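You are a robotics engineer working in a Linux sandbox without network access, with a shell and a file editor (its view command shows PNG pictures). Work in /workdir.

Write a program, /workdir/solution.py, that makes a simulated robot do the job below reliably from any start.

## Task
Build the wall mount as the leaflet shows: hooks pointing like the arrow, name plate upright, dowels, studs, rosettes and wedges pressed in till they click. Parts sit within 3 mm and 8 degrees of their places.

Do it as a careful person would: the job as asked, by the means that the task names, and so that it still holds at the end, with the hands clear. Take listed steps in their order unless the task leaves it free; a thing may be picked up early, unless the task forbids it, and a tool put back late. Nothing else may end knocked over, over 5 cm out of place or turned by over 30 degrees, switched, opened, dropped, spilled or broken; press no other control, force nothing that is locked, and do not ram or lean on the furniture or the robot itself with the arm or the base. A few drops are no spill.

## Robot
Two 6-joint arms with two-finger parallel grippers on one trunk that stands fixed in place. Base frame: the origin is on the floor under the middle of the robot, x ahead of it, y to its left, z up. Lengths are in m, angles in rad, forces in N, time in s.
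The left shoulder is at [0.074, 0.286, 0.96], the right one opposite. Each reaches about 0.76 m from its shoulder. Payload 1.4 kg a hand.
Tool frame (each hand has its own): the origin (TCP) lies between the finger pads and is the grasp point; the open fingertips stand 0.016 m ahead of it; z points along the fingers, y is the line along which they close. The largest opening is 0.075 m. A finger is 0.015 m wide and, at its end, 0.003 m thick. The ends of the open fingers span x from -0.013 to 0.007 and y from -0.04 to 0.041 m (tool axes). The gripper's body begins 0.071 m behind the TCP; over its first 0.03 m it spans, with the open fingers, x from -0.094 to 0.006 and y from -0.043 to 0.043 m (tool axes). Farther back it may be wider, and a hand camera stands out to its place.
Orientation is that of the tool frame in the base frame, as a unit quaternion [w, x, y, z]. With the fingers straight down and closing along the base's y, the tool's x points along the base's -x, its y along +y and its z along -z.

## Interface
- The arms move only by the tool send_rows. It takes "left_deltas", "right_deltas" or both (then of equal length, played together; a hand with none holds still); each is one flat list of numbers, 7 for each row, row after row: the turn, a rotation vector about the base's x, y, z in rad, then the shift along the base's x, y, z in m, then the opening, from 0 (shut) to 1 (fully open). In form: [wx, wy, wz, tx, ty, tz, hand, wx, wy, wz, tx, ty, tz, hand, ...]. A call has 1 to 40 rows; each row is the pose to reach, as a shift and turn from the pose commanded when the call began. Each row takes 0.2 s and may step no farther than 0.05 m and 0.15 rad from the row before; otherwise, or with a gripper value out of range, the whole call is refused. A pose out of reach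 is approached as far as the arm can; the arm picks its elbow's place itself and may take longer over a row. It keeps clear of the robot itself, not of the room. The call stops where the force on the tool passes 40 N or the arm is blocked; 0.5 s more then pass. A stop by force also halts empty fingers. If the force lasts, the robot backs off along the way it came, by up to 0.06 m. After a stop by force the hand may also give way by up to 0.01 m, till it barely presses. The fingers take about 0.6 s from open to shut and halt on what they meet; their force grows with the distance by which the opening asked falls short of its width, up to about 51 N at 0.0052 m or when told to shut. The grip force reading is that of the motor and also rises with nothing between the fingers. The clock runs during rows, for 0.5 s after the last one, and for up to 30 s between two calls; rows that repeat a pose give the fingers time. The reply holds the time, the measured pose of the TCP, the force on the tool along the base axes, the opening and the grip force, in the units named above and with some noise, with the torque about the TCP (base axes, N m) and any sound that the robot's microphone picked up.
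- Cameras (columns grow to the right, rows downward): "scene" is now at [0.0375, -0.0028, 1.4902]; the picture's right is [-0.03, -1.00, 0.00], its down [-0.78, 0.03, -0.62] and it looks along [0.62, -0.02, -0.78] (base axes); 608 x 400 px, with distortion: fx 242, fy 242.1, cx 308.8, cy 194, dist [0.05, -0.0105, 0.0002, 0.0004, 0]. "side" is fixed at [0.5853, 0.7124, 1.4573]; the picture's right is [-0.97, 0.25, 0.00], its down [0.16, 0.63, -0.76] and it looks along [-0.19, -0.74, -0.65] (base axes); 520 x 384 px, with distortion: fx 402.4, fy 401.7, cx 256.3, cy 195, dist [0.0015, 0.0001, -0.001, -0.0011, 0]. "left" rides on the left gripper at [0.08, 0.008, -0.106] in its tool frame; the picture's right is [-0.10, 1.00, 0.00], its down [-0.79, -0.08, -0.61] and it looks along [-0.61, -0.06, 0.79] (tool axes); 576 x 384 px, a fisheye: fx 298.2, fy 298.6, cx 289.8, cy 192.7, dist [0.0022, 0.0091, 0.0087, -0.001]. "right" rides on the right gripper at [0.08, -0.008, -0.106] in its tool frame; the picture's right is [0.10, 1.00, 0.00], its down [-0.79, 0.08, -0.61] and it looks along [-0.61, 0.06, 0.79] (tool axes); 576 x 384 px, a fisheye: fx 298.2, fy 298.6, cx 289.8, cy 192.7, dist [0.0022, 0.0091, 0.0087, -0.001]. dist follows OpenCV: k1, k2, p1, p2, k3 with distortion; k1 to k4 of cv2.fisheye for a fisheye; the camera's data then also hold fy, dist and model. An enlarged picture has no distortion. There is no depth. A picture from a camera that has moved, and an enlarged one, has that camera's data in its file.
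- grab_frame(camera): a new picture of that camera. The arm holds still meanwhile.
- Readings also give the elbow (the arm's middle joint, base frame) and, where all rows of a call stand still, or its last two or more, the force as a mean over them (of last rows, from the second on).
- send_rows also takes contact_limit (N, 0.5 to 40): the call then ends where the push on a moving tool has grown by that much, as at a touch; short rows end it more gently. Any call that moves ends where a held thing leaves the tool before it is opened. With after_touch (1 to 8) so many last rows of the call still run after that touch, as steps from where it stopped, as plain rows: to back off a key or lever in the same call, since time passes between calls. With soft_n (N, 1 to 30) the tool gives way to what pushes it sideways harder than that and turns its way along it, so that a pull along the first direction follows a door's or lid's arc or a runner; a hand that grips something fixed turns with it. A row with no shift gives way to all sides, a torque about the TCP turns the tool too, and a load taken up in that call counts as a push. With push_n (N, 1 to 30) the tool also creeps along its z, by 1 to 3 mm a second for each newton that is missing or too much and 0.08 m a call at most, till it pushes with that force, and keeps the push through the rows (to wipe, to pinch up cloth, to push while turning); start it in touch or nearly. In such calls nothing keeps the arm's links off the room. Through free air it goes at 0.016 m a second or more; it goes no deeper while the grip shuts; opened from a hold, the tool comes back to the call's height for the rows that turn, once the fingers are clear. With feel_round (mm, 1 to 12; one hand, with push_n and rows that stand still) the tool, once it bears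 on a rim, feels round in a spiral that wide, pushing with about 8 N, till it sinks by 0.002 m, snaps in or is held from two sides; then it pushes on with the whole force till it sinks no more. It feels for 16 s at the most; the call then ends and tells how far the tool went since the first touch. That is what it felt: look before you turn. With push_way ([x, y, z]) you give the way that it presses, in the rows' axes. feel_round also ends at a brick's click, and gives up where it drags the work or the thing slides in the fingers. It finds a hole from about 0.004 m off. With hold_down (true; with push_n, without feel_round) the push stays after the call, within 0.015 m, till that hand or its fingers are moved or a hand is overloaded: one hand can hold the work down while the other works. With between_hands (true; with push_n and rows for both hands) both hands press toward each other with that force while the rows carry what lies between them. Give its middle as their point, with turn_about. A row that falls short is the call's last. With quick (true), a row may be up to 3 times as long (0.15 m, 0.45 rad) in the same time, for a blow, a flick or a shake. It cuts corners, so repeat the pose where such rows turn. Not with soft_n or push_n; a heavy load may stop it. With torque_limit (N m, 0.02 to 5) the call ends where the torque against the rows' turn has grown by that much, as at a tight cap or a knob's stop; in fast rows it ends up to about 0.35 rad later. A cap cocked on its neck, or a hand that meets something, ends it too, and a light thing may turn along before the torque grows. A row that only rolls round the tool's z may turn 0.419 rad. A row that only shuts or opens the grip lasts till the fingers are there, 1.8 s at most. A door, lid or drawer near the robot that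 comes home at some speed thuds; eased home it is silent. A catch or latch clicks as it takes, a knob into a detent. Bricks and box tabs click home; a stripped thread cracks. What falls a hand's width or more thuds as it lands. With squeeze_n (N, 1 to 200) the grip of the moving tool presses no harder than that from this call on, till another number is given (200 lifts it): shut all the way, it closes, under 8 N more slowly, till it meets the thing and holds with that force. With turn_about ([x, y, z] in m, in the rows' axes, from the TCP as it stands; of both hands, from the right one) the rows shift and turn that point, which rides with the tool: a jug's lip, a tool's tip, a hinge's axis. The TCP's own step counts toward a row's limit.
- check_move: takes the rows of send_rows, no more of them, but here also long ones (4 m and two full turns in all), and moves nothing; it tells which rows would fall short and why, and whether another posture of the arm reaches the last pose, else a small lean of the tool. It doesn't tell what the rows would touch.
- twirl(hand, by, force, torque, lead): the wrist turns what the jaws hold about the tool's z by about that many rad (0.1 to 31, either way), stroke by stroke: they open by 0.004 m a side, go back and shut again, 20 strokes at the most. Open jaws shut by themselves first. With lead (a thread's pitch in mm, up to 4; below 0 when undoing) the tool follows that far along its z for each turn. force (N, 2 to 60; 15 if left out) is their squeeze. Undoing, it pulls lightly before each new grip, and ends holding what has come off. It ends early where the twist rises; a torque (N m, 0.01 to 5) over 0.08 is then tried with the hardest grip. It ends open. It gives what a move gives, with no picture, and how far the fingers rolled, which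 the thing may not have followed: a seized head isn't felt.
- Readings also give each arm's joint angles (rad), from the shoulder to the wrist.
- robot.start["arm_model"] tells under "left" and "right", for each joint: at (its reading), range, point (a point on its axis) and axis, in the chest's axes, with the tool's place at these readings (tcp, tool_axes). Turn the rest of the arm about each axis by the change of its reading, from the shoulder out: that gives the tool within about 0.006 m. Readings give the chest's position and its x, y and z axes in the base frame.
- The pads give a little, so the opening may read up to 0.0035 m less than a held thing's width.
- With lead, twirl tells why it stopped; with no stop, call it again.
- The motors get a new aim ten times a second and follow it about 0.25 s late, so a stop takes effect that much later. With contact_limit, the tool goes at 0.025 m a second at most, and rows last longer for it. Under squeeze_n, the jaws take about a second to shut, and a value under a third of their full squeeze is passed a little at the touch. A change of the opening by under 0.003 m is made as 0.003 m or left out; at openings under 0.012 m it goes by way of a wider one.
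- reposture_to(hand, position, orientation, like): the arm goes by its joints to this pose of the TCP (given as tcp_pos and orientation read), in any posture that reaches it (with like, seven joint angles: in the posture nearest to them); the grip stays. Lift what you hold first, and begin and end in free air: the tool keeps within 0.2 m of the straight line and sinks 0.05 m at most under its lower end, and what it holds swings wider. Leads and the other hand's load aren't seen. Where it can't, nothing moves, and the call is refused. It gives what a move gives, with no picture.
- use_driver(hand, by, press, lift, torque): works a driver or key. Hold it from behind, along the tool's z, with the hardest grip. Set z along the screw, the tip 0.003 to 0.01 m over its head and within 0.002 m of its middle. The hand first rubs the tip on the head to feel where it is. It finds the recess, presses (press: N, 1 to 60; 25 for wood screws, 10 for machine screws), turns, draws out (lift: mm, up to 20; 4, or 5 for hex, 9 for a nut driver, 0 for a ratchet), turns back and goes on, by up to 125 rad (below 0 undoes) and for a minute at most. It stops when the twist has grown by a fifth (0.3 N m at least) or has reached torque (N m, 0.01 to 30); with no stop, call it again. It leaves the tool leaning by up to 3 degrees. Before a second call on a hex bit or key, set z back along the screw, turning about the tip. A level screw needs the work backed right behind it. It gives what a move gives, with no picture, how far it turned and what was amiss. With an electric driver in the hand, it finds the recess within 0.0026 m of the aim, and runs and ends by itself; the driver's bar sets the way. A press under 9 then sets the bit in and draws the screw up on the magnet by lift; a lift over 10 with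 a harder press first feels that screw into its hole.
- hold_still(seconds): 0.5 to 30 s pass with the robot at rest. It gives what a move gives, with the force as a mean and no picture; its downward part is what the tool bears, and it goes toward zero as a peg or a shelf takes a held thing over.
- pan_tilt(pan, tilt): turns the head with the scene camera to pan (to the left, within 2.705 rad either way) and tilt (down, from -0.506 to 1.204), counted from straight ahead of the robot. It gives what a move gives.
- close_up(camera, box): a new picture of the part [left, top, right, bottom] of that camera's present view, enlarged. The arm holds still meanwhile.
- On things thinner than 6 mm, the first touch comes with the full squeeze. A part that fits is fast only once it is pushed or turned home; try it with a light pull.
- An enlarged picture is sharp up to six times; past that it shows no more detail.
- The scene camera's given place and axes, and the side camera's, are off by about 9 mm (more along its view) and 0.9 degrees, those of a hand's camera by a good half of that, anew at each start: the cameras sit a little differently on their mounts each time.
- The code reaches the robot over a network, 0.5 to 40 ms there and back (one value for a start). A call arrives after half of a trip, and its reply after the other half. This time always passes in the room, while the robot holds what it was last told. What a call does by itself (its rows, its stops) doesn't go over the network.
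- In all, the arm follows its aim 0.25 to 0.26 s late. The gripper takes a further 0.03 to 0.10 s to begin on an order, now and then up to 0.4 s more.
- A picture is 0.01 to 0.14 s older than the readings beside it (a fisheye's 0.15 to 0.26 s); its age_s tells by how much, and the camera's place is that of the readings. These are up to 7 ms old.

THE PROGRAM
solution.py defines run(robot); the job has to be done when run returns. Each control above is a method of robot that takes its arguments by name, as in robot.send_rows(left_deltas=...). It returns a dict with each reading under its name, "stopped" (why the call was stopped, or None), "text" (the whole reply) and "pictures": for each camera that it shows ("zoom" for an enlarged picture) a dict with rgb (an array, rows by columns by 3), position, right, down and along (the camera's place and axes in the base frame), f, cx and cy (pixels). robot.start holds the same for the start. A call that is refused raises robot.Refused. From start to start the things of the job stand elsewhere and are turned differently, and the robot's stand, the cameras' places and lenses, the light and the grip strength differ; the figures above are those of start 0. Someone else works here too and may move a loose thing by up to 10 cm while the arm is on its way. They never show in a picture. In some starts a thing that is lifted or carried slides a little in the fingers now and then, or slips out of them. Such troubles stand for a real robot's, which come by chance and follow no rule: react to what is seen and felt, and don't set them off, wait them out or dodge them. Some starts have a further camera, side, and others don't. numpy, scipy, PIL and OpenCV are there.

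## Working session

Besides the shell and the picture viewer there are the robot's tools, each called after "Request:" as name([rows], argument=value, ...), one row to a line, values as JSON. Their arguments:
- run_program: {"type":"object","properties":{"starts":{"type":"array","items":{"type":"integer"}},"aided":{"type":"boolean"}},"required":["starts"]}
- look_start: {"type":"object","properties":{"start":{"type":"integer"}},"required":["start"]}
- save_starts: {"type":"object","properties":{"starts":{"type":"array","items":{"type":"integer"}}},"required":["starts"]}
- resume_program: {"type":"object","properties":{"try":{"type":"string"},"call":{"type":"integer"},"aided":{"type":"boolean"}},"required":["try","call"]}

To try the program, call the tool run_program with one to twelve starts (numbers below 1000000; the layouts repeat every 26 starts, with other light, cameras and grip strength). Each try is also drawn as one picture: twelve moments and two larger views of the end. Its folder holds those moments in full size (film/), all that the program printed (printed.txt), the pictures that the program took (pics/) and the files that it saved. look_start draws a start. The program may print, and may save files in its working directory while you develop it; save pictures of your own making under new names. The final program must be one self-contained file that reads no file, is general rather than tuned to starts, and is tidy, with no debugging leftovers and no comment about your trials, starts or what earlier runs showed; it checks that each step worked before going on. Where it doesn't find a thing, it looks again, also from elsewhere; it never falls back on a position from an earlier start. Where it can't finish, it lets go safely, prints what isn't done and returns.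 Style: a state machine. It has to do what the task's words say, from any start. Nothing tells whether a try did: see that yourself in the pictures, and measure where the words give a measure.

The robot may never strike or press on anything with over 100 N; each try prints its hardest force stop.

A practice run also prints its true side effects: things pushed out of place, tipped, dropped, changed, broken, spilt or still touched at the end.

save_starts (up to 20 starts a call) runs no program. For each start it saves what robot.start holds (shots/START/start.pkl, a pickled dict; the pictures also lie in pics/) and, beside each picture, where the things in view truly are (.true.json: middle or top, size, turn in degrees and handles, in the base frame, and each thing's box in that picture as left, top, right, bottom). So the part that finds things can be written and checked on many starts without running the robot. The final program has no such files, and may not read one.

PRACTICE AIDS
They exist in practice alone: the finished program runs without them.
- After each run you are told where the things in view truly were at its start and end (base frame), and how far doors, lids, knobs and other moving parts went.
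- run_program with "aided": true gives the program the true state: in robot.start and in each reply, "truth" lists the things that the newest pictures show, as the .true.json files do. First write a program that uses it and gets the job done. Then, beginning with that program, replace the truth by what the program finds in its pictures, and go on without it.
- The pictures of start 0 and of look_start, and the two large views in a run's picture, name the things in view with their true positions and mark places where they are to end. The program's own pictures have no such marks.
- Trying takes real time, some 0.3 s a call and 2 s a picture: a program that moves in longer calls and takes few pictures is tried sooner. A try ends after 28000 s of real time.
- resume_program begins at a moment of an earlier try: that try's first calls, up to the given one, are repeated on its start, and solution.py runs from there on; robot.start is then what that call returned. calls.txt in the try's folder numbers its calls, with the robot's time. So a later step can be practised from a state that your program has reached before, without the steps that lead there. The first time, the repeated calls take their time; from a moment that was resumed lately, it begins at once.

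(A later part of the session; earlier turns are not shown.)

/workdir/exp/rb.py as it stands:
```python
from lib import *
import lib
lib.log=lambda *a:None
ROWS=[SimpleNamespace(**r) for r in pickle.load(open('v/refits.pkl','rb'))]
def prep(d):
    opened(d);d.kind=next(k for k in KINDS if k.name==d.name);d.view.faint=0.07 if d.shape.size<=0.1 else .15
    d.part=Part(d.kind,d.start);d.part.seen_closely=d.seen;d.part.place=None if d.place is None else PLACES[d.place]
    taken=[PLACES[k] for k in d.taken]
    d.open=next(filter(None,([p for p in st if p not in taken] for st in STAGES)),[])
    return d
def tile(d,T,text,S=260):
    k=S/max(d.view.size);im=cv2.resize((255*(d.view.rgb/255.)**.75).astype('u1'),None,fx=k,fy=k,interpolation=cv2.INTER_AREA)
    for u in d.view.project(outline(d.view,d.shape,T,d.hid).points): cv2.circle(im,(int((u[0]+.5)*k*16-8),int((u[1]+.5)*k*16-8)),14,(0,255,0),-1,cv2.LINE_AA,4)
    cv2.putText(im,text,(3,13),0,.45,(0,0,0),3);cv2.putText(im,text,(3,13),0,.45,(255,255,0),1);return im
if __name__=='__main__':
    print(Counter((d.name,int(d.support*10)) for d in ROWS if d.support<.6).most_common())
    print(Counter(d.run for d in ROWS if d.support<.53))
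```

```bash
cd /workdir; cat exp/mkbench.py | head -60; echo ------; cat exp/rb6.py | head -50; ls v/*.pkl; df -h /workdir | tail -1
```

```text
# collects the recorded refits with the part's state before each -> v/refits.pkl
from lib import *
import re
class Box:
    def __init__(s,p): s.p=p
    def __getitem__(s,k): return s.p[k]
def states(run):
    class Loader(pickle.Unpickler):
        def persistent_load(self,p): return Box(p)
    out=[]
    with open(f'runs/{run}/states.pkl','rb') as f:
        while True:
            try: d=Loader(f).load()
            except EOFError: return out
            out.append(d)
rows=[]
for run in sorted(r.split('/')[-1] for p in sys.argv[1:] for r in glob.glob(f'runs/{p}_*')):
    if not os.path.exists(f"runs/{run}/fits.pkl"): continue
    S=states(run);info={};c=0
    for l in open(f'runs/{run}/log.txt'):
        if l.startswith('  #'): c=int(l.split()[0][1:])
        if l.startswith('refit '): info[c]=float(re.sub(r'[\[\]|]',' ',l).split()[8])
    prev=None
    for d in fits(run,'refit'):
        s=[s for s in S if s['call']<d.call][-1];p=s['part']
        second=prev is not None and prev['at']==s['call']
        r=dict(run=run,call=d.call,shot=d.shot,pose=d.pose,others=d.others,name=d.name,T=d.T,support=info[d.call],state=s['state'],at=s['call'],
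               start=prev['T'] if second else p[3],place=p[4],seen=second or p[6],second=second,
               taken=[q[4] for q in s['parts'] if q[4] is not None],doubts=[(q[2],q[3]) for q in s.get('doubts',[])])
        rows.append(r);prev=r
pickle.dump(rows,open('v/refits.pkl','wb'));print(len(rows),sum(r['support']<.6 for r in rows))
------
sys_path=__import__('sys').path.insert(0,'exp')
from rb import *
want=[tuple(a.split(':')) for a in sys.argv[1:]];ims=[]
for i,s,T,t,e in pickle.load(open('v/rb4.pkl','rb')):
    d=ROWS[i]
    if (d.run.split('start')[1],str(d.call)) in want:
        prep(d);ims+=[tile(d,d.T,'%s %d old %.2f'%(d.run[-2:],d.call,d.support),320),tile(d,T,'new %.2f'%s,320)]
show(ims,cols=4)
v/armdata.pkl
v/det0.pkl
v/det1.pkl
v/det10.pkl
v/det11.pkl
v/det12.pkl
v/det13.pkl
v/det14.pkl
v/det15.pkl
v/det16.pkl
v/det17.pkl
v/det18.pkl
v/det19.pkl
v/det2.pkl
v/det3.pkl
v/det4.pkl
v/det5.pkl
v/det6.pkl
v/det7.pkl
v/det8.pkl
v/det9.pkl
v/lookvar.pkl
v/mos.pkl
v/rb4.pkl
v/refits.pkl
v/res.pkl
v/sightings.pkl
v/tones.pkl
/dev/vda        252G   18G   64G  22% /
```

```bash
cd /workdir && ls && wc -l src/*.py && diff -rq src exp/src_035 && ls runs | tail -15
```

```text
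build.py
crop.py
ed.py
exp
inject.off
kin.py
lg
lib.py
limit.off
mont.py
noinspect.off
ortho.py
pics
py
runs
shots
solution.py
src
start0
tr
truth.py
v
    19 src/00_head.py
    98 src/05_dev.py
    69 src/10_poses.py
   191 src/20_shapes.py
   224 src/30_views.py
    82 src/40_tray.py
   121 src/42_parts.py
    61 src/43_relief.py
    99 src/45_gripper.py
   168 src/46_grips.py
   227 src/50_arms.py
   343 src/55_finding.py
   298 src/58_planning.py
   239 src/60_rig.py
   196 src/62_holding.py
   119 src/65_bench.py
   588 src/70_job.py
  3142 total
033_start20
033_start21
033_start22
033_start23
033_start24
033_start25
034_start25
035_start138
035_start31
035_start35
035_start38
035_start46
035_start47
035_start48
035_start51
```

```bash
cd /workdir && cat src/55_finding.py
```

```text
# ---------------------------------------------------------------- finding the parts

# Tones are log(red / green), log(blue / green) and log(green) under white light: their means and spreads.
TONES = {name: np.array(tone, np.float32) for name, tone in {
    "mat": ((-0.79, 0.72, -1.57), (0.12, 0.12, 0.45)), "table": ((-0.3, 0.37, -0.9), (0.08, 0.07, 0.45)),
    "board": ((0.03, -0.08, -0.05), (0.07, 0.12, 0.2)), "wood": ((0.0, -0.1, -1.2), (0.16, 0.22, 0.8)),
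    "pale": ((-0.12, 0.04, -0.9), (0.17, 0.13, 0.9)), "walnut": ((0.2, 0.05, -2.5), (0.17, 0.15, 0.6)),
    "slate": ((-0.1, 0.3, -2.4), (0.16, 0.16, 0.55)), "brass": ((0.25, -0.95, -1.7), (0.22, 0.4, 1.0)),
    "red": ((1.3, -0.15, -3.0), (0.35, 0.25, 0.7))}.items()}
GROUNDS = ("table", "mat", "board", "wood")
COLOURS = ("pale", "walnut", "slate", "brass", "red")
WAYS = 8
LETTERS = "MY PROPS"
Guess = namedtuple("Guess", "score pose")


def best_first(guesses):
    return sorted(guesses, key=lambda guess: -guess.score)


def tone_match(tones, mean, spread):
    """The log-likelihood of each tone."""
    return -0.5 * (((tones - mean) / spread) ** 2).sum(-1) - np.log(spread).sum()


class Evidence:
    """What a view straight down tells at each spot: how likely each colour of part is, which edges run there, and
    whether it has changed since an earlier view from the same place."""
    GRAIN = 1.2 * MM

    def __init__(self, view, covers, earlier=None):
        self.view = view
        self.zoom = view.eye[2] / view.focal[0] / self.GRAIN
        small = cv2.resize(view.light, None, fx=self.zoom, fy=self.zoom, interpolation=cv2.INTER_AREA)
        light = np.log(small + 0.004)
        tones = np.stack([light[..., 0] - light[..., 1], light[..., 2] - light[..., 1], light[..., 1]], -1)
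        self.shown = cv2.erode((small.max(2) > 0).astype(np.uint8), np.ones((5, 5), np.uint8)) > 0
        for shape, T in covers:
            self.shown &= ~self.covered(shape, T)
        self.ground = self.grounds()
        plain = int(((self.ground == 1) & self.shown).sum() > 2000)
        tones -= np.median(tones[(self.ground == plain) & self.shown], axis=0) - TONES[GROUNDS[plain]][0]
        usual = np.max([self.ground_match(tones, k) for k in range(len(GROUNDS))], axis=0)
        matches = {colour: tone_match(tones, *TONES[colour]) for colour in COLOURS}
        self.likely = {}
        for colour in COLOURS:
            rival = np.max([usual] + [matches[c] for c in COLOURS if c != colour], axis=0)
            self.likely[colour] = sum(share * np.tanh((matches[colour] - np.maximum(other, -4)) / 3)
                                      for share, other in ((0.65, usual), (0.35, rival)))
        self.likely["slate"] = np.maximum(self.likely["slate"], self.likely["brass"])
        self.light = np.log(small + 0.03)
        self.steps = self.edge_strengths(self.light)
        self.changed = np.zeros(self.shown.shape, np.float32) if earlier is None else self.changes(earlier)
        table, arrow = np.zeros((2, *self.shown.shape), np.uint8)
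        self.paint(table, box_corners(TABLE_TOP[:2], (-TABLE_TOP[2], TABLE_TOP[2]), [TABLE]), 1)
        self.paint(arrow, np.c_[ARROW, np.full(3, BOARD)], 1)
        self.free = {kind: self.shown & (table > 0) for kind in KINDS}
        self.take_out(arrow > 0, flat=True)

    def changes(self, earlier):
        step = cv2.GaussianBlur(self.light - earlier, (0, 0), 0.8)
        drift = median_filter(step[::8, ::8], (15, 15, 1))
        step = np.linalg.norm(step - cv2.resize(drift, step.shape[1::-1]), axis=2)
        return np.tanh(step / (3 * np.median(step) + 0.03) - 1)

    def take_out(self, spots, flat):
        """Notes that a known thing shows at these spots. If it is dark and flat, a small part may yet lie on it."""
        for kind, free in self.free.items():
            if not flat or kind in (BATTEN, PLATE):
                free &= ~spots
            elif kind.colour in ("walnut", "brass"):
                free &= ~spots | (self.changed > 0)

    def pixels(self, points):
        return (self.view.project(points) + 0.5) * self.zoom - 0.5

    def paint(self, canvas, corners, value):
        hull = cv2.convexHull((np.clip(self.pixels(corners), -4000, 4000) * 8).round().astype(np.int32))
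        cv2.fillConvexPoly(canvas, hull, value, shift=3)

    def grounds(self):
        """Which of GROUNDS each spot shows where no part stands."""
        ground = np.zeros(self.shown.shape, np.uint8)
        self.paint(ground, TRAY.solids[0].corners, 1)
        for solid in TRAY.solids[1:]:
            self.paint(ground, solid.corners, 3)
        for solid in TRAY.solids[1:]:
            self.paint(ground, solid.corners[solid.corners[:, 2] > MM], 2)
        for mouth in TRAY.mouths:
            self.paint(ground, mouth, 3)
        return ground

    def ground_match(self, tones, index):
        """How well each tone suits one of GROUNDS, whose tint is taken from the spots around."""
        mean, spread = TONES[GROUNDS[index]]
        region = (self.ground == index) & self.shown
        few = tones[::4, ::4]
        local = np.broadcast_to(mean, few.shape)
        for width in (2.5, 1.5):
            weight = (region[::4, ::4] * np.exp(-0.5 * (((few - local) / spread / width) ** 2).sum(-1)))[..., None]
            sums = cv2.GaussianBlur(np.dstack([few * weight, weight]).astype(np.float32), (0, 0), 12)
            local = (sums[..., :3] + 0.003 * mean) / (sums[..., 3:] + 0.003)
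        local = cv2.resize(local, region.shape[::-1])
        shade = np.clip(tones[..., 2] - local[..., 2], -0.6, 0)
        local[..., 2] += shade
        near = cv2.dilate(region.astype(np.uint8), np.ones((3, 3), np.uint8)) > 0
        return np.where(near, tone_match(tones, local, spread * np.float32((1, 1, 0.6))) + 2 * shade, -20)

    @staticmethod
    def edge_strengths(light):
        right, down = (cv2.Sobel(light, cv2.CV_32F, *way, scale=1 / 8) for way in ((1, 0), (0, 1)))
        xx, xy, yy = (right * right).sum(2), (right * down).sum(2), (down * down).sum(2)
        steps = []
        for angle in np.arange(WAYS) * np.pi / WAYS:
            c, s = np.float32(np.cos(angle)), np.float32(np.sin(angle))
            across = c * c * xx + 2 * c * s * xy + s * s * yy
            beside = np.zeros((3, 3), np.uint8)
            beside[1 + round(s), 1 + round(c)] = beside[1 - round(s), 1 - round(c)] = 1
            ridge = (across >= cv2.dilate(across, beside)) * across / (across + 3 * (xx + yy - across) + 0.07 ** 2)
            near = cv2.dilate(ridge, None)
            steps.append(np.max([ridge, 0.85 * near, 0.4 * cv2.dilate(near, None)], axis=0))
        return np.array(steps)

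    def covered(self, shape, T):
        """The spots that a thing covers."""
        covered = np.zeros(self.shown.shape, np.uint8)
        for solid in shape.solids:
            self.paint(covered, apply(T, solid.corners), 1)
        return cv2.dilate(covered, None) > 0

    def newly_likely(self, kind):
        return np.clip(self.likely[kind.colour] + np.where(self.changed > 0, 0.9, 0.4) * self.changed, -1, 1)

    def spots(self, kind, count):
        """Points of the mat's plane over which the kind's colour shows most."""
        width = kind.shape.size / 5 / self.GRAIN
        amount, edges = (cv2.GaussianBlur(layer * self.free[kind], (0, 0), width)
                         for layer in (np.maximum(self.newly_likely(kind), 0), self.steps.max(0)))
        amount *= np.minimum(edges / 0.3, 1)
        found = []
        for _ in range(count):
            _, most, _, (column, row) = cv2.minMaxLoc(amount)
            if most < 0.08:
                break
            cv2.circle(amount, (column, row), int(width * 2.5), 0, -1)
            offset = ((np.array([column, row]) + 0.5) / self.zoom - 0.5 - self.view.middle) * self.zoom * self.GRAIN
            found.append(np.r_[self.view.eye[:2] - offset[::-1], 0])
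        return found

    def stencil(self, kind, T, others=()):
        """Points on the edges of a part, within it and around it, with the layer that tests each and its weight."""
        line = outline(self.view, kind.shape, T, others)
        every = slice(None, None, len(line.points) // 70 + 1)
        points, out, contour = line.points[every], line.out[every], line.contour[every]
        across = self.pixels(points + out * 1e-4) - self.pixels(points)
        ways = np.round(np.arctan2(across[:, 1], across[:, 0]) / np.pi * WAYS).astype(int) % WAYS
        groups = [(points, ways, 1.0), ((points - out * 2.4 * MM)[contour], WAYS, 0.45),
                  (0.4 * points[contour][::2] + 0.6 * apply(T, kind.shape.middle), WAYS, 0.25),
                  ((points + out * 2.8 * MM)[contour], WAYS + 1, 0.5)]
        return (np.vstack([p for p, _, _ in groups]), np.concatenate([np.broadcast_to(k, len(p)) for p, k, _ in groups]),
                np.concatenate([np.full(len(p), weight / (len(p) + 3)) for p, _, weight in groups]))

    def layers(self, kind, new=False):
        """The layers that test a stencil; a new part is expected where the view has changed."""
        likely = self.likely[kind.colour]
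        inside = self.newly_likely(kind) if new else likely
        return np.concatenate([self.steps - 0.3, [inside, -np.maximum(likely, 0)]]) * self.free[kind]

    def scores(self, layers, stencil, shifts):
        """How well a stencil fits, for each pair of these shifts along x and along y."""
        points, layer, weight = stencil
        _, rows, columns = layers.shape
        moves = -np.outer(self.view.eye[2] / (self.view.eye[2] - points[:, 2]), shifts) / self.GRAIN
        column, row = (np.clip(start[:, None] + moves + 0.5, 0, size - 1).astype(np.int32)
                       for start, size in zip(self.pixels(points).T, (columns, rows)))
        index = ((layer[:, None] * rows + row) * columns)[:, :, None] + column[:, None, :]
        return np.tensordot(weight.astype(np.float32), layers.take(index), 1)

    def best_shift(self, kind, layers, T, shifts):
        """The score and the pose of the best shift of this pose."""
        scores = self.scores(layers, self.stencil(kind, T), shifts)
        i, j = np.unravel_index(scores.argmax(), scores.shape)
        return Guess(scores[i, j], shifted(T, (shifts[i], shifts[j], 0)))

    def guesses(self, kind, rests, layers, spot, level):
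        """Near a spot, for each of these ways to rest: the best pose, and the best that faces elsewhere."""
        size, eye = kind.shape.size, self.view.eye
        step = max(self.GRAIN, size / 40)
        spread = np.array([cv2.dilate(layer, None, iterations=int(step / self.GRAIN / 2)) for layer in layers])
        found = []
        for rest in rests:
            height = level + apply(rest.pose, kind.shape.middle)[2]
            x, y, _ = spot + (eye - spot) * height / eye[2]
            yaws = np.linspace(0, rest.period, int(rest.period * size / step / 7) + 1, endpoint=False)
            rough = best_first(self.best_shift(kind, spread, flat_pose(x, y, level, yaw) @ rest.pose,
                                               np.arange(-16, 17) * step) for yaw in yaws)
            elsewhere = [guess for guess in rough if apart(guess.pose, rough[0].pose)[1] > 2] if rest.period > 4 else []
            turns = np.linspace(-0.6, 0.6, 5) * rest.period / len(yaws) if rest.period else [0]
            for _, T in rough[:1] + elsewhere[:1]:
                poses = [nudged(T, np.r_[0, 0, 0, 0, 0, turn], apply(T, kind.shape.middle)) for turn in turns]
                found += best_first(self.best_shift(kind, layers, U, np.linspace(-2, 2, 13) * step) for U in poses)[:1]
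        return best_first(found)


def read_label(view, T):
    """The name plate's pose, turned as its label shows or face down if there is none; and how clearly that is told."""
    if FAKE[0]: return (T if T[2, 2] < 0 else T @ pose(EZ * 9 * MM, rotation(EY * np.pi))), 1.0  # dev
    letters = np.zeros((60, 400), np.uint8)
    cv2.putText(letters, LETTERS, (0, 50), cv2.FONT_HERSHEY_TRIPLEX, 2, 255, 4)
    x, y, wide, high = cv2.boundingRect(letters)
    letters = np.pad(cv2.resize(letters[y:y + high, x:x + wide], (148, 20), interpolation=cv2.INTER_AREA), 6)
    letters = cv2.GaussianBlur(letters.astype(np.float32), (0, 0), 2)
    if T[2, 2] < 0:
        T = T @ pose(EZ * 9 * MM, rotation(EY * np.pi))
    spots = box_corners(np.arange(24, -25, -1) * MM / 4, np.arange(85, -86, -1) * MM / 4, [9 * MM])
    label = sample(view.blurred(0.5), view.project(apply(T, spots))).reshape(49, 171, 3)
    rim = sample(view.blurred(0.5), view.project(apply(T, box_corners((-0.009, 0.009), (-0.034, 0.034), [9 * MM]))))
    if np.percentile(label[..., 0], 80) < 2 * np.median(rim[:, 0]):
        return T @ pose(EZ * 9 * MM, rotation(EY * np.pi)), 1.0
    upright, turned = (cv2.matchTemplate(-label[::way, ::way, 1], letters, cv2.TM_CCOEFF_NORMED).max()
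                       for way in (1, -1))
    return T @ flat_pose(0, 0, 0, 0 if upright > turned else np.pi), abs(upright - turned)


def likely_moves(shift, rise, tilt, turn):
    return np.diag([shift, shift, rise, tilt, tilt, turn])


def footings(kind, T, eye, relief):
    """The poses that look like T from the eye and in which the part stands on something."""
    ray = apply(T, kind.shape.middle) - eye
    lowest = apply(T, kind.shape.corners)[:, 2].min()
    poses = shifted(T, np.outer(np.arange(TABLE - MM, 40 * MM, 0.5 * MM) - lowest, ray / ray[2]))
    miss = np.abs(relief.clearance(apply(poses, kind.shape.skin)))
    dips = (miss < 2 * MM) & (miss <= np.r_[miss[1:], 1]) & (miss < np.r_[1, miss[:-1]])
    return poses[dips][:3]


def nearest_footing(kind, T, eye, relief):
    return min([*footings(kind, T, eye, relief)] or [T], key=lambda U: apart(U, T)[0])


def overhang(kind, T, relief):
    """How far the part's middle lies beyond the points on which it stands."""
    points = apply(T, kind.shape.skin)
    heights = points[:, 2] - relief.at(points)
    touching = cv2.convexHull(points[heights < heights.min() + 2 * MM, :2].astype(np.float32))
    return max(0.0, -cv2.pointPolygonTest(touching, tuple(apply(T, kind.shape.middle)[:2]), True))


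def looks_the_same(part, T):
    far, turn = apart(alike(part.kind, T), part.pose)
    return ((far < 5 * MM) & (turn < 20 * DEG)).any()


class Finder:
    """Finds and checks parts in a view straight down. The doubts are parts that a closer look did not bear out;
    the places are those in which a part may be found besides its seats."""

    def __init__(self, view, known, covers, doubts=(), earlier=None, places=()):
        self.view, self.doubts, self.places, self.evidence = view, doubts, places, Evidence(view, covers, earlier)
        self.covers = [(TRAY, np.eye(4)), *covers]
        self.parts = []
        for part in known:
            self.accept(part)

    def accept(self, part):
        self.parts.append(part)
        self.evidence.take_out(self.evidence.covered(part.kind.shape, part.pose), part.kind in (BATTEN, PLATE))

    def hiding(self, kind, T):
        """The things that may hide a part at this pose."""
        middle = apply(T, kind.shape.middle)
        return self.covers + shapes_of(part for part in self.parts if np.linalg.norm(part.middle - middle) < 0.2)

    def share_shown(self, kind, T):
        points = outline(self.view, kind.shape, T, self.hiding(kind, T)).points
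        shown = sample(self.evidence.shown.astype(np.uint8), self.evidence.pixels(points)).sum()
        return shown / len(kind.shape.seen_from(apply(inverse(T), self.view.eye)))

    def confirm(self, part):
        """How well the view bears a part out where it was last seen; None if that spot is hidden."""
        if self.share_shown(part.kind, part.pose) < 0.45:
            return None
        return self.rate(part.kind, part.pose, self.evidence.layers(part.kind)).merit

    def unchanged(self, part):
        """Whether the view shows the same as the earlier one where the part is."""
        return sample(self.evidence.changed, self.evidence.pixels(part.skin)).mean() < -0.2

    def rate(self, kind, T, layers, relief=None):
        """The part fitted to the picture from this pose on, with its merit; with a relief, it is stood on that."""
        others = self.hiding(kind, T)
        moves, doubt = likely_moves(0.5 * MM, 1e-5, 1 * DEG, 2 * DEG), 0.0
        if relief is not None:
            uneven = overhang(kind, T, relief) > 2 * MM or np.ptp(relief.at(apply(T, kind.shape.skin))) > 5 * MM
            moves = likely_moves(3 * MM, 1e-5, (8 if uneven and abs(T[2, 2]) < 0.99 else 0.3) * DEG, 8 * DEG)
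        T, support = fit_pose([self.view], kind.shape, T, moves, others, (3 * MM, 1.5 * MM))
        if relief is not None:
            T = nearest_footing(kind, T, self.view.eye, relief)
            doubt = abs(relief.clearance(apply(T, kind.shape.skin))) * 30 + overhang(kind, T, relief) * 20
            doubt = min(doubt, 0.3) + (0.1 if T[2, 2] > 0.99 else 0.2)
        score = self.evidence.scores(layers, self.evidence.stencil(kind, T, others), np.zeros(1))[0, 0]
        doubt += 0.2 * sum(other.kind is kind and looks_the_same(other, T) for other in self.doubts)
        shown = min(1.0, 1.6 * self.share_shown(kind, T))
        return Part(kind, T, (score + support.mean()) * shown - 0.3 - doubt)

    def best_near(self, kind, rests, spot, layers, relief):
        level = np.median(BARE_TRAY.at(spot + box_corners(*[np.linspace(-0.02, 0.02, 5)] * 2, [0])))
        guesses = self.evidence.guesses(kind, rests, layers, spot, level)
        rated = [self.rate(kind, U, layers, relief) for score, T in guesses if score > max(0, guesses[0].score - 0.3)
                 for U in [*footings(kind, T, self.view.eye, relief)] or [T]]
        seats = [*kind.seats, *(place.pose for place in self.places if place.kind is kind)]
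        rated += [self.rate(kind, T, layers) for T in seats if np.linalg.norm(T[:3, 3] - spot) < 0.05]
        best = max(rated, key=lambda part: part.merit, default=Part(kind, np.eye(4), -1))
        if kind is PLATE and abs(best.pose[2, 2]) > 0.7:
            best.pose, clear = read_label(self.view, best.pose)
            log("label", clear)  # dev
        return best

    def find(self, kind, count, least, hints=()):
        """Takes up to so many further parts of a kind into self.parts; it looks at the hinted points in any case."""
        relief, eye = BARE_TRAY.plus(shapes_of(self.parts)).grown(-1), self.view.eye
        hints = [eye + (hint - eye) * eye[2] / (eye[2] - hint[2]) for hint in hints]
        tried = []
        for _ in range(count):
            layers = self.evidence.layers(kind, new=True)
            for spot in hints + self.evidence.spots(kind, count + 6):
                if any(part.merit > 0.85 for _, part in tried):
                    break
                if all(np.linalg.norm(spot - other) > kind.shape.size / 5 for other, _ in tried):
                    tried.append((spot, self.best_near(kind, kind.rests, spot, layers, relief)))
            tried.sort(key=lambda entry: -entry[1].merit)
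            found = [part for _, part in tried]
            if found and found[0].merit < 0.75:
                found += [self.best_near(kind, kind.leans, spot, layers, relief) for spot, _ in tried[:2]]
            best = max(found, key=lambda part: part.merit, default=None)
            log("   ", kind.name, [round(float(p.merit), 2) for p in found])  # dev
            if best is None or best.merit < least:
                return
            self.accept(best)
            hints = []
            tried = [(spot, part) for spot, part in tried if np.linalg.norm(part.middle - best.middle) > kind.shape.size]
```

```bash
cd /workdir && cat src/40_tray.py; cat src/30_views.py
```

```text
# ---------------------------------------------------------------- the tray
# The work frame lies on the mat under the middle of the board, with x along the arrow.

TABLE = -11 * MM
BOARD = 19 * MM
MAT = (-0.2, 0.12, 0.42)
TABLE_TOP = (-0.24, 0.3, 0.61)
WALL = -0.635
ARROW = np.array([(52, -22.7), (84.6, 0), (52, 22.7)]) * MM
DOWEL_HOLES = [(x, y) for x in (0.079, -0.079) for y in (0.075, -0.075)]
STUD_HOLES = [(0, 0.031), (0, -0.031)]
ROSETTE_HOLES = [(0, 0.135), (0, -0.135)]
HOOK_FRAMES = [(x, y) for x in (0.015, -0.115) for y in (0.315, 0.38)]
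DOWEL_RACK = [(-0.145 + 0.07 * k, -0.312) for k in range(4)]
WEDGE_RACK = [(-0.145 + 0.07 * k, -0.378) for k in range(4)]
STUD_HOLDERS = [(-0.158, 0.09), (-0.158, -0.09)]
ROSETTE_HOLDERS = [(-0.158, 0.155), (-0.158, -0.155)]


def make_tray(from_above):
    """The tray with the edges that show well from above, or with those that show from the side."""
    tray, edges = Shape(4 * MM), {"top_only": from_above, "bright": int(from_above)}

    def block(x, y, length, width, height, T=np.eye(4)):
        tray.add_prism(rectangle(x, y, length * MM, width * MM), 0, height * MM, T, **edges)

    tray.add_prism(rectangle((MAT[0] + MAT[1]) / 2, 0, MAT[1] - MAT[0], 2 * MAT[2]), TABLE, 0, top_only=True)
    corners = np.array([(-95, -150), (0, -190), (95, -150), (95, 150), (0, 190), (-95, 150)]) * MM
    tray.add_prism(corners, 0, BOARD, **edges)
    tray.add_rim(ARROW, BOARD)
    for a, b in zip(corners, np.roll(corners, -1, 0)):
        edge = flat_pose(*(a + b) / 2, 0, np.arctan2(*(b - a)[::-1]))
        block(0, -5.7 * MM, 79.2 if a[0] == b[0] else 35, 9.2, 7.6, edge)
    for places, diameter in ((DOWEL_HOLES + ROSETTE_HOLES, 12.65), (STUD_HOLES, 6.6)):
        for x, y in places:
            tray.add_hole(x, y, BOARD, diameter * MM)
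    for places, side, height, diameter in ((ROSETTE_HOLDERS, 35.6, 13, 14.1), (STUD_HOLDERS, 23.6, 20, 8)):
        for x, y in places:
            block(x, y, side, side, height)
            tray.add_hole(x, y, height * MM, diameter * MM)
    for x, y in HOOK_FRAMES:
        tray.add_frame(rectangle(x, y, 41.6 * MM, 36.6 * MM), rectangle(x, y, 26.4 * MM, 21.5 * MM), 12 * MM)
    block(-0.04, DOWEL_RACK[0][1], 239.7, 29.7, 14)
    block(-0.04, WEDGE_RACK[0][1], 234.6, 35.3, 14)
    for x, y in DOWEL_RACK:
        tray.add_hole(x, y, 14 * MM, 13.85 * MM)
    tray.mouths += [box_corners(x + np.array([-4.4, 4.4]) * MM, y + np.array([-9.8, 9.8]) * MM, [14 * MM])
                    for x, y in WEDGE_RACK]
    return tray


TRAY, TRAY_FROM_THE_SIDE = make_tray(True), make_tray(False)
LEAFLET = Shape(10 * MM)
LEAFLET.add_prism([(-0.008, 0), (0.2, 0), (0.142, 0.28)], -0.22, 0.22, pose(R=rotation(EX * np.pi / 2)))


def tray_likeness(view, others=()):
    """A function that tells for a camera pose how well wood and mat lie where the picture has them."""
    spots = np.stack(np.meshgrid(np.arange(MAT[0] + 0.005, MAT[1], 0.008),
                                 np.arange(0.005 - MAT[2], MAT[2], 0.008), [0.5 * MM]), -1).reshape(-1, 3)
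    spots = spots[view.holds(view.project(spots), 15)]
    for shape, T in others:
        spots = spots[~shape.hides(apply(inverse(T), view.eye), apply(inverse(T), spots), 6 * MM)]
    wood = TRAY.hides(view.eye, spots, 0)
    weights = np.where(wood, 1 / max(wood.sum(), 1), -1 / max((~wood).sum(), 1))
    red, _, blue = np.moveaxis(view.blurred(1.5) ** (1 / 2.2), 2, 0)
    warmth = cv2.GaussianBlur(np.tanh(((red - blue) / (red + blue + 0.08) + 0.12) * 8), (0, 0), 2)
    return lambda camera: sample(warmth, view.project(spots, camera)) @ weights


def find_leaflet(view):
    """The pose of the leaflet's stand behind the mat, by its white border against the table."""
    along, up = np.linspace(-0.19, 0.19, 20), np.linspace(0.02, 0.12, 6)
    border = np.vstack([np.c_[along * 0, along], np.c_[up, up * 0 + 0.205], np.c_[up, up * 0 - 0.205]])
    outward = np.repeat([(-1, 0), (0, 1), (0, -1)], (20, 6, 6), axis=0) * 7 * MM
    inside, outside = ((border + side * outward) @ [(0.47, 0, 0.88), (0, 1, 0)] for side in (-1, 1))
    light = np.log(view.blurred(0.7).sum(2) + 0.01)
    x, y, yaw = box_corners(np.arange(0.11, 0.32, 0.005), np.arange(-0.25, 0.25, 0.007), np.arange(-24, 25, 2) * DEG).T
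    poses = pose(np.c_[x, y, x * 0 + TABLE], rotation(np.outer(yaw, EZ)))
    steps = (sample(light, view.project(apply(some, inside))) - sample(light, view.project(apply(some, outside)))
             for some in np.array_split(poses, 20))
    return poses[np.concatenate([np.tanh(step * 4).mean(1) for step in steps]).argmax()]
# ---------------------------------------------------------------- pictures

Outline = namedtuple("Outline", "points out contour bright")
LINEAR = (np.arange(256, dtype=np.float32) / 255) ** 2.2


class View:
    """A picture with its lens; self.pose is the camera's pose in whichever frame the caller works in."""

    def __init__(self, picture):
        self.rgb = picture["rgb"]
        self.size = np.array(self.rgb.shape[1::-1])
        self.focal = np.array([picture["f"], picture.get("fy", picture["f"])])
        self.middle = np.array([picture["cx"], picture["cy"]]) - 0.5
        self.fisheye = picture.get("model") == "fisheye"
        self.bend = np.asarray(picture.get("dist", np.zeros(5)), float)
        axes = np.column_stack([picture[k] for k in ("right", "down", "along")])
        self.told = pose(picture["position"], Rotation.from_matrix(axes).as_matrix())
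        self.pose = self.told.copy()
        self.blurs = {}
        self.faint = 0.15
        self.shot, self.picture = CALLS[0], {k: v for k, v in picture.items() if k != "rgb"}  # dev

    @property
    def eye(self):
        return self.pose[:3, 3]

    def project(self, points, camera=None):
        camera = self.pose if camera is None else camera
        v = (np.asarray(points) - camera[:3, 3]) @ camera[:3, :3]
        k = self.bend
        if self.fisheye:
            off = np.maximum(np.hypot(v[..., 0], v[..., 1]), 1e-12)
            angle = np.minimum(np.arctan2(off, v[..., 2]), 1.5)
            s = angle * angle
            flat = v[..., :2] * (angle * (1 + s * (k[0] + s * (k[1] + s * (k[2] + s * k[3])))) / off)[..., None]
        else:
            flat = v[..., :2] / np.maximum(v[..., 2:], 1e-4)
            if k.any():
                s = np.minimum((flat * flat).sum(-1, keepdims=True), 3)
                flat = flat * (1 + s * (k[0] + s * k[1]))
        return flat * self.focal + self.middle

    def scale_at(self, point):
        """Pixels to the metre at a point's distance."""
        ray = point - self.eye
        return self.focal[0] / (np.linalg.norm(ray) if self.fisheye else ray @ self.pose[:3, 2])

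    def holds(self, pixels, border=3):
        return ((pixels > border) & (pixels < self.size - 1 - border)).all(-1)

    def light(self):
        """The picture in linear light, brightened if it is dark."""
        light = LINEAR[self.rgb]
        return light / np.float32(np.clip(np.percentile(light[::5, ::5], 97) / 0.7, 0.25, 1))

    def blurred(self, sigma):
        if sigma not in self.blurs:
            self.blurs[sigma] = cv2.GaussianBlur(self.light, (0, 0), sigma)
        return self.blurs[sigma]


def sample(image, pixels):
    """The image at the given pixel places, interpolated."""
    flat = np.asarray(pixels, np.float32).reshape(-1, 2)
    padded = np.vstack([flat, np.zeros((-len(flat) % 256 + 256, 2), np.float32)]).reshape(-1, 256, 2)
    values = cv2.remap(image, padded, None, cv2.INTER_LINEAR, borderMode=cv2.BORDER_REPLICATE)
    return values.reshape((-1,) + image.shape[2:])[:len(flat)].reshape(np.shape(pixels)[:-1] + image.shape[2:])


def painted(view, shape, T, canvas=None, value=1):
    """A picture that holds the value wherever the shape covers the view."""
    canvas = np.zeros(view.rgb.shape[:2], np.uint8) if canvas is None else canvas
    for solid in shape.solids:
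        pixels = np.clip(view.project(apply(T, solid.corners)), -5000, 5000)
        cv2.fillConvexPoly(canvas, cv2.convexHull((pixels * 8).round().astype(np.int32)), value, shift=3)
    return canvas


def mosaic(views, xs, ys, grain=0.6 * MM):
    """Joins views that share one eye into a view straight down, over these ranges of the plane z = 0."""
    eye = views[0].eye
    x, y = np.meshgrid(np.arange(xs[1], xs[0], -grain), np.arange(ys[1], ys[0], -grain), indexing="ij")
    spots = np.stack([x, y, np.zeros_like(x)], -1)[::8, ::8]
    rgb, depth = np.zeros((len(spots) * 8 - 8, spots.shape[1] * 8 - 8, 3), np.uint8), 0
    grid = np.stack(np.meshgrid(np.arange(rgb.shape[1]), np.arange(rgb.shape[0])), -1).astype(np.float32) / 8
    for view in views:
        pixels = cv2.remap(view.project(spots).astype(np.float32), grid, None, cv2.INTER_LINEAR)
        inside = np.minimum(pixels, view.size - 1 - pixels).min(-1) * view.focal[0] ** 3
        piece = cv2.remap(view.rgb, pixels, None, cv2.INTER_CUBIC)
        shared = (np.minimum(inside, depth) > 0)[::6, ::6]
        shared &= piece[::6, ::6, 1] > 10
        gain = np.median(rgb[::6, ::6][shared] / (piece[::6, ::6][shared] + 0.5), axis=0) if shared.any() else 1
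        rgb[inside > depth] = np.minimum(piece[inside > depth] * gain, 255)
        depth = np.maximum(depth, inside)
    return View({"rgb": rgb, "f": eye[2] / grain, "cx": (ys[1] - eye[1]) / grain + 0.5,
                 "cy": (xs[1] - eye[0]) / grain + 0.5, "position": eye, "right": -EY, "down": -EX, "along": -EZ})


def outline(view, shape, T, others=(), grow=0.5 * MM):
    """The edges of a shape at pose T that the view shows past the other (shape, pose) pairs."""
    seen = shape.seen_from(apply(inverse(T), view.eye))
    points, out = apply(T, seen[:, :3]), seen[:, 3:6] @ T[:3, :3].T
    keep = view.holds(view.project(points))
    for other, place in others:
        back = inverse(place)
        keep[keep] = ~other.hides(apply(back, view.eye), apply(back, points[keep]), grow)
    return Outline(points[keep], out[keep], seen[keep, 6] > 0, seen[keep, 7])


def share_shown(view, shape, T, others):
    """The share of a shape's edges that the view shows past the others."""
    return len(outline(view, shape, T, others).points) / len(shape.seen_from(apply(inverse(T), view.eye)))


class EdgeMatch:
    """For each point of an outline, the steps in the picture that lie across it within some pixels."""

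    def __init__(self, view, line, reach):
        self.view, self.line, self.reach = view, line, reach
        self.pixels = view.project(line.points)
        rays = unit(line.points - view.eye)
        along = unit(view.project(line.points + np.cross(rays, line.out) * 1e-4) - self.pixels)
        across = np.c_[-along[:, 1], along[:, 0]]
        outward = view.project(line.points + line.out * 1e-4) - self.pixels
        self.across = across * np.where((across * outward).sum(1) < 0, -1, 1)[:, None]
        stride = max(1, round(reach / 8))
        count = int(np.ceil(reach / stride)) + 2
        offsets = np.arange(-count, count + 1) * stride
        places = (self.pixels[:, None, None] + self.across[:, None, None] * offsets[:, None, None]
                  + along[:, None, None] * np.array([-1.0, 0, 1])[:, None] * stride)
        colours = sample(view.blurred(0.6 * stride), places).mean(2)
        slope = colours[:, 2:] - colours[:, :-2]
        size = np.linalg.norm(slope, axis=2)
        before, here, after = size[:, :-2], size[:, 1:-1], size[:, 2:]
        peak = (here > before) & (here >= after)
        peak &= line.bright[:, None] * slope[:, 1:-1, :2].sum(2) <= 0
        self.places = offsets[2:-2] + stride * np.where(
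            peak, 0.5 * (before - after) / np.minimum(before - 2 * here + after, -1e-6), 0)
        contrast = here / (np.linalg.norm(colours[:, 2:-2], axis=2) + 0.02)
        self.strength = np.where(peak, contrast ** 2 / (contrast ** 2 + view.faint ** 2), 0)

    def offsets(self, pixels):
        return ((pixels - self.pixels) * self.across).sum(1)

    def nearest(self, offsets, spread):
        """The best step for each point that now lies at these offsets, and how much it counts."""
        weight = self.strength / (1 + ((self.places - offsets[:, None]) / (spread * self.reach)) ** 2) ** 2
        rows, best = np.arange(len(weight)), weight.argmax(1)
        return self.places[rows, best], weight[rows, best]


def fit_edges(matches, locate, prior, spreads, start=None):
    """Finds the parameters for which locate(match, parameters) puts the outlines on their steps.

    prior holds the parameters' standard deviations; spreads are the tolerances of the rounds, as shares of
    the reach. Returns the parameters, their information and each point's support.
    """
    x = np.zeros(len(prior)) if start is None else start.copy()
    base = [m.offsets(locate(m, x)) for m in matches]
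    slopes = np.vstack([np.column_stack([(m.offsets(locate(m, x + step)) - b) / step.sum()
                                         for step in np.diag(prior * 0.01)]) for m, b in zip(matches, base)])
    reaches = np.concatenate([np.full(len(m.pixels), m.reach) for m in matches])
    for spread in spreads:
        offsets = [m.offsets(locate(m, x)) for m in matches]
        aims, weights = map(np.concatenate, zip(*[m.nearest(o, spread) for m, o in zip(matches, offsets)]))
        trust = weights / (spread * reaches) ** 2
        information = slopes.T @ (slopes * trust[:, None])
        pull = slopes.T @ (trust * (aims - np.concatenate(offsets)))
        x = x + np.linalg.solve(information + np.diag(prior ** -2.0), pull - x / prior ** 2)
    return x, information, weights


def locate_camera(views, shape, others=(), reaches=(8, 3), shift=0.02, turn=0.1):
    """Corrects the common pose of some views by a shape that stands at the origin."""
    start = views[0].pose
    prior = np.repeat([shift, turn], 3)
    x = np.zeros(6)
    for reach in reaches:
        lines = [outline(view, shape, np.eye(4), others, 1.5 * MM) for view in views]
        if min(len(line.points) for line in lines) < 8:
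            return np.zeros((6, 6)), np.zeros(1)
        matches = [EdgeMatch(view, line, reach) for view, line in zip(views, lines)]
        x, information, weights = fit_edges(
            matches, lambda m, step: m.view.project(m.line.points, nudged(start, step)), prior,
            np.geomspace(0.8, max(0.9 / reach, 0.25), 6), x)
        for view in views:
            view.pose = nudged(start, x)
    return information, weights


def fit_pose(views, shape, T, freedom, others=(), reaches=(4 * MM, 1.5 * MM), swell=1e-6):
    """Moves a shape onto its edges in the views. The rows of freedom are the shifts and turns that it is likely to need;
    swell is how much larger or smaller it may seem all round. Returns the pose and the edges' support."""
    x, weights = np.zeros(len(freedom) + 1), np.zeros(1)
    pivot = apply(T, shape.middle)

    def locate(match, step):
        points = apply(nudged(T, step[1:] @ freedom, pivot) @ back, match.line.points)
        return match.view.project(points + match.line.out * match.line.contour[:, None] * step[0] * swell)

    for reach in reaches:
        now = nudged(T, x[1:] @ freedom, pivot)
        pixels = [max(2.0, reach * view.scale_at(pivot)) for view in views]
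        lines = [outline(view, shape, now, others) for view in views]
        matches = [EdgeMatch(view, line, p) for view, line, p in zip(views, lines, pixels) if len(line.points) >= 8]
        if not matches:
            return T, np.zeros(1)
        back = inverse(now)
        x, _, weights = fit_edges(matches, locate, np.ones(len(x)), np.geomspace(0.8, 0.35, 5), x)
    return nudged(T, x[1:] @ freedom, pivot), weights


def search(score, spread, rounds=8, count=150):
    """The parameters with the best score, by drawing samples and narrowing in on the best of them."""
    random = np.random.default_rng(0)
    mean, covariance = np.zeros(len(spread)), np.diag(spread ** 2)
    for _ in range(rounds):
        tries = random.multivariate_normal(mean, covariance, count, method="cholesky")
        scores = np.array([score(x) - 0.01 * ((x / spread) ** 2).sum() for x in tries])
        best = tries[np.argsort(-scores)[:count // 8]]
        mean, covariance = best.mean(0), 0.7 * np.cov(best.T) + 0.15 * covariance
    return mean, score(mean)
```

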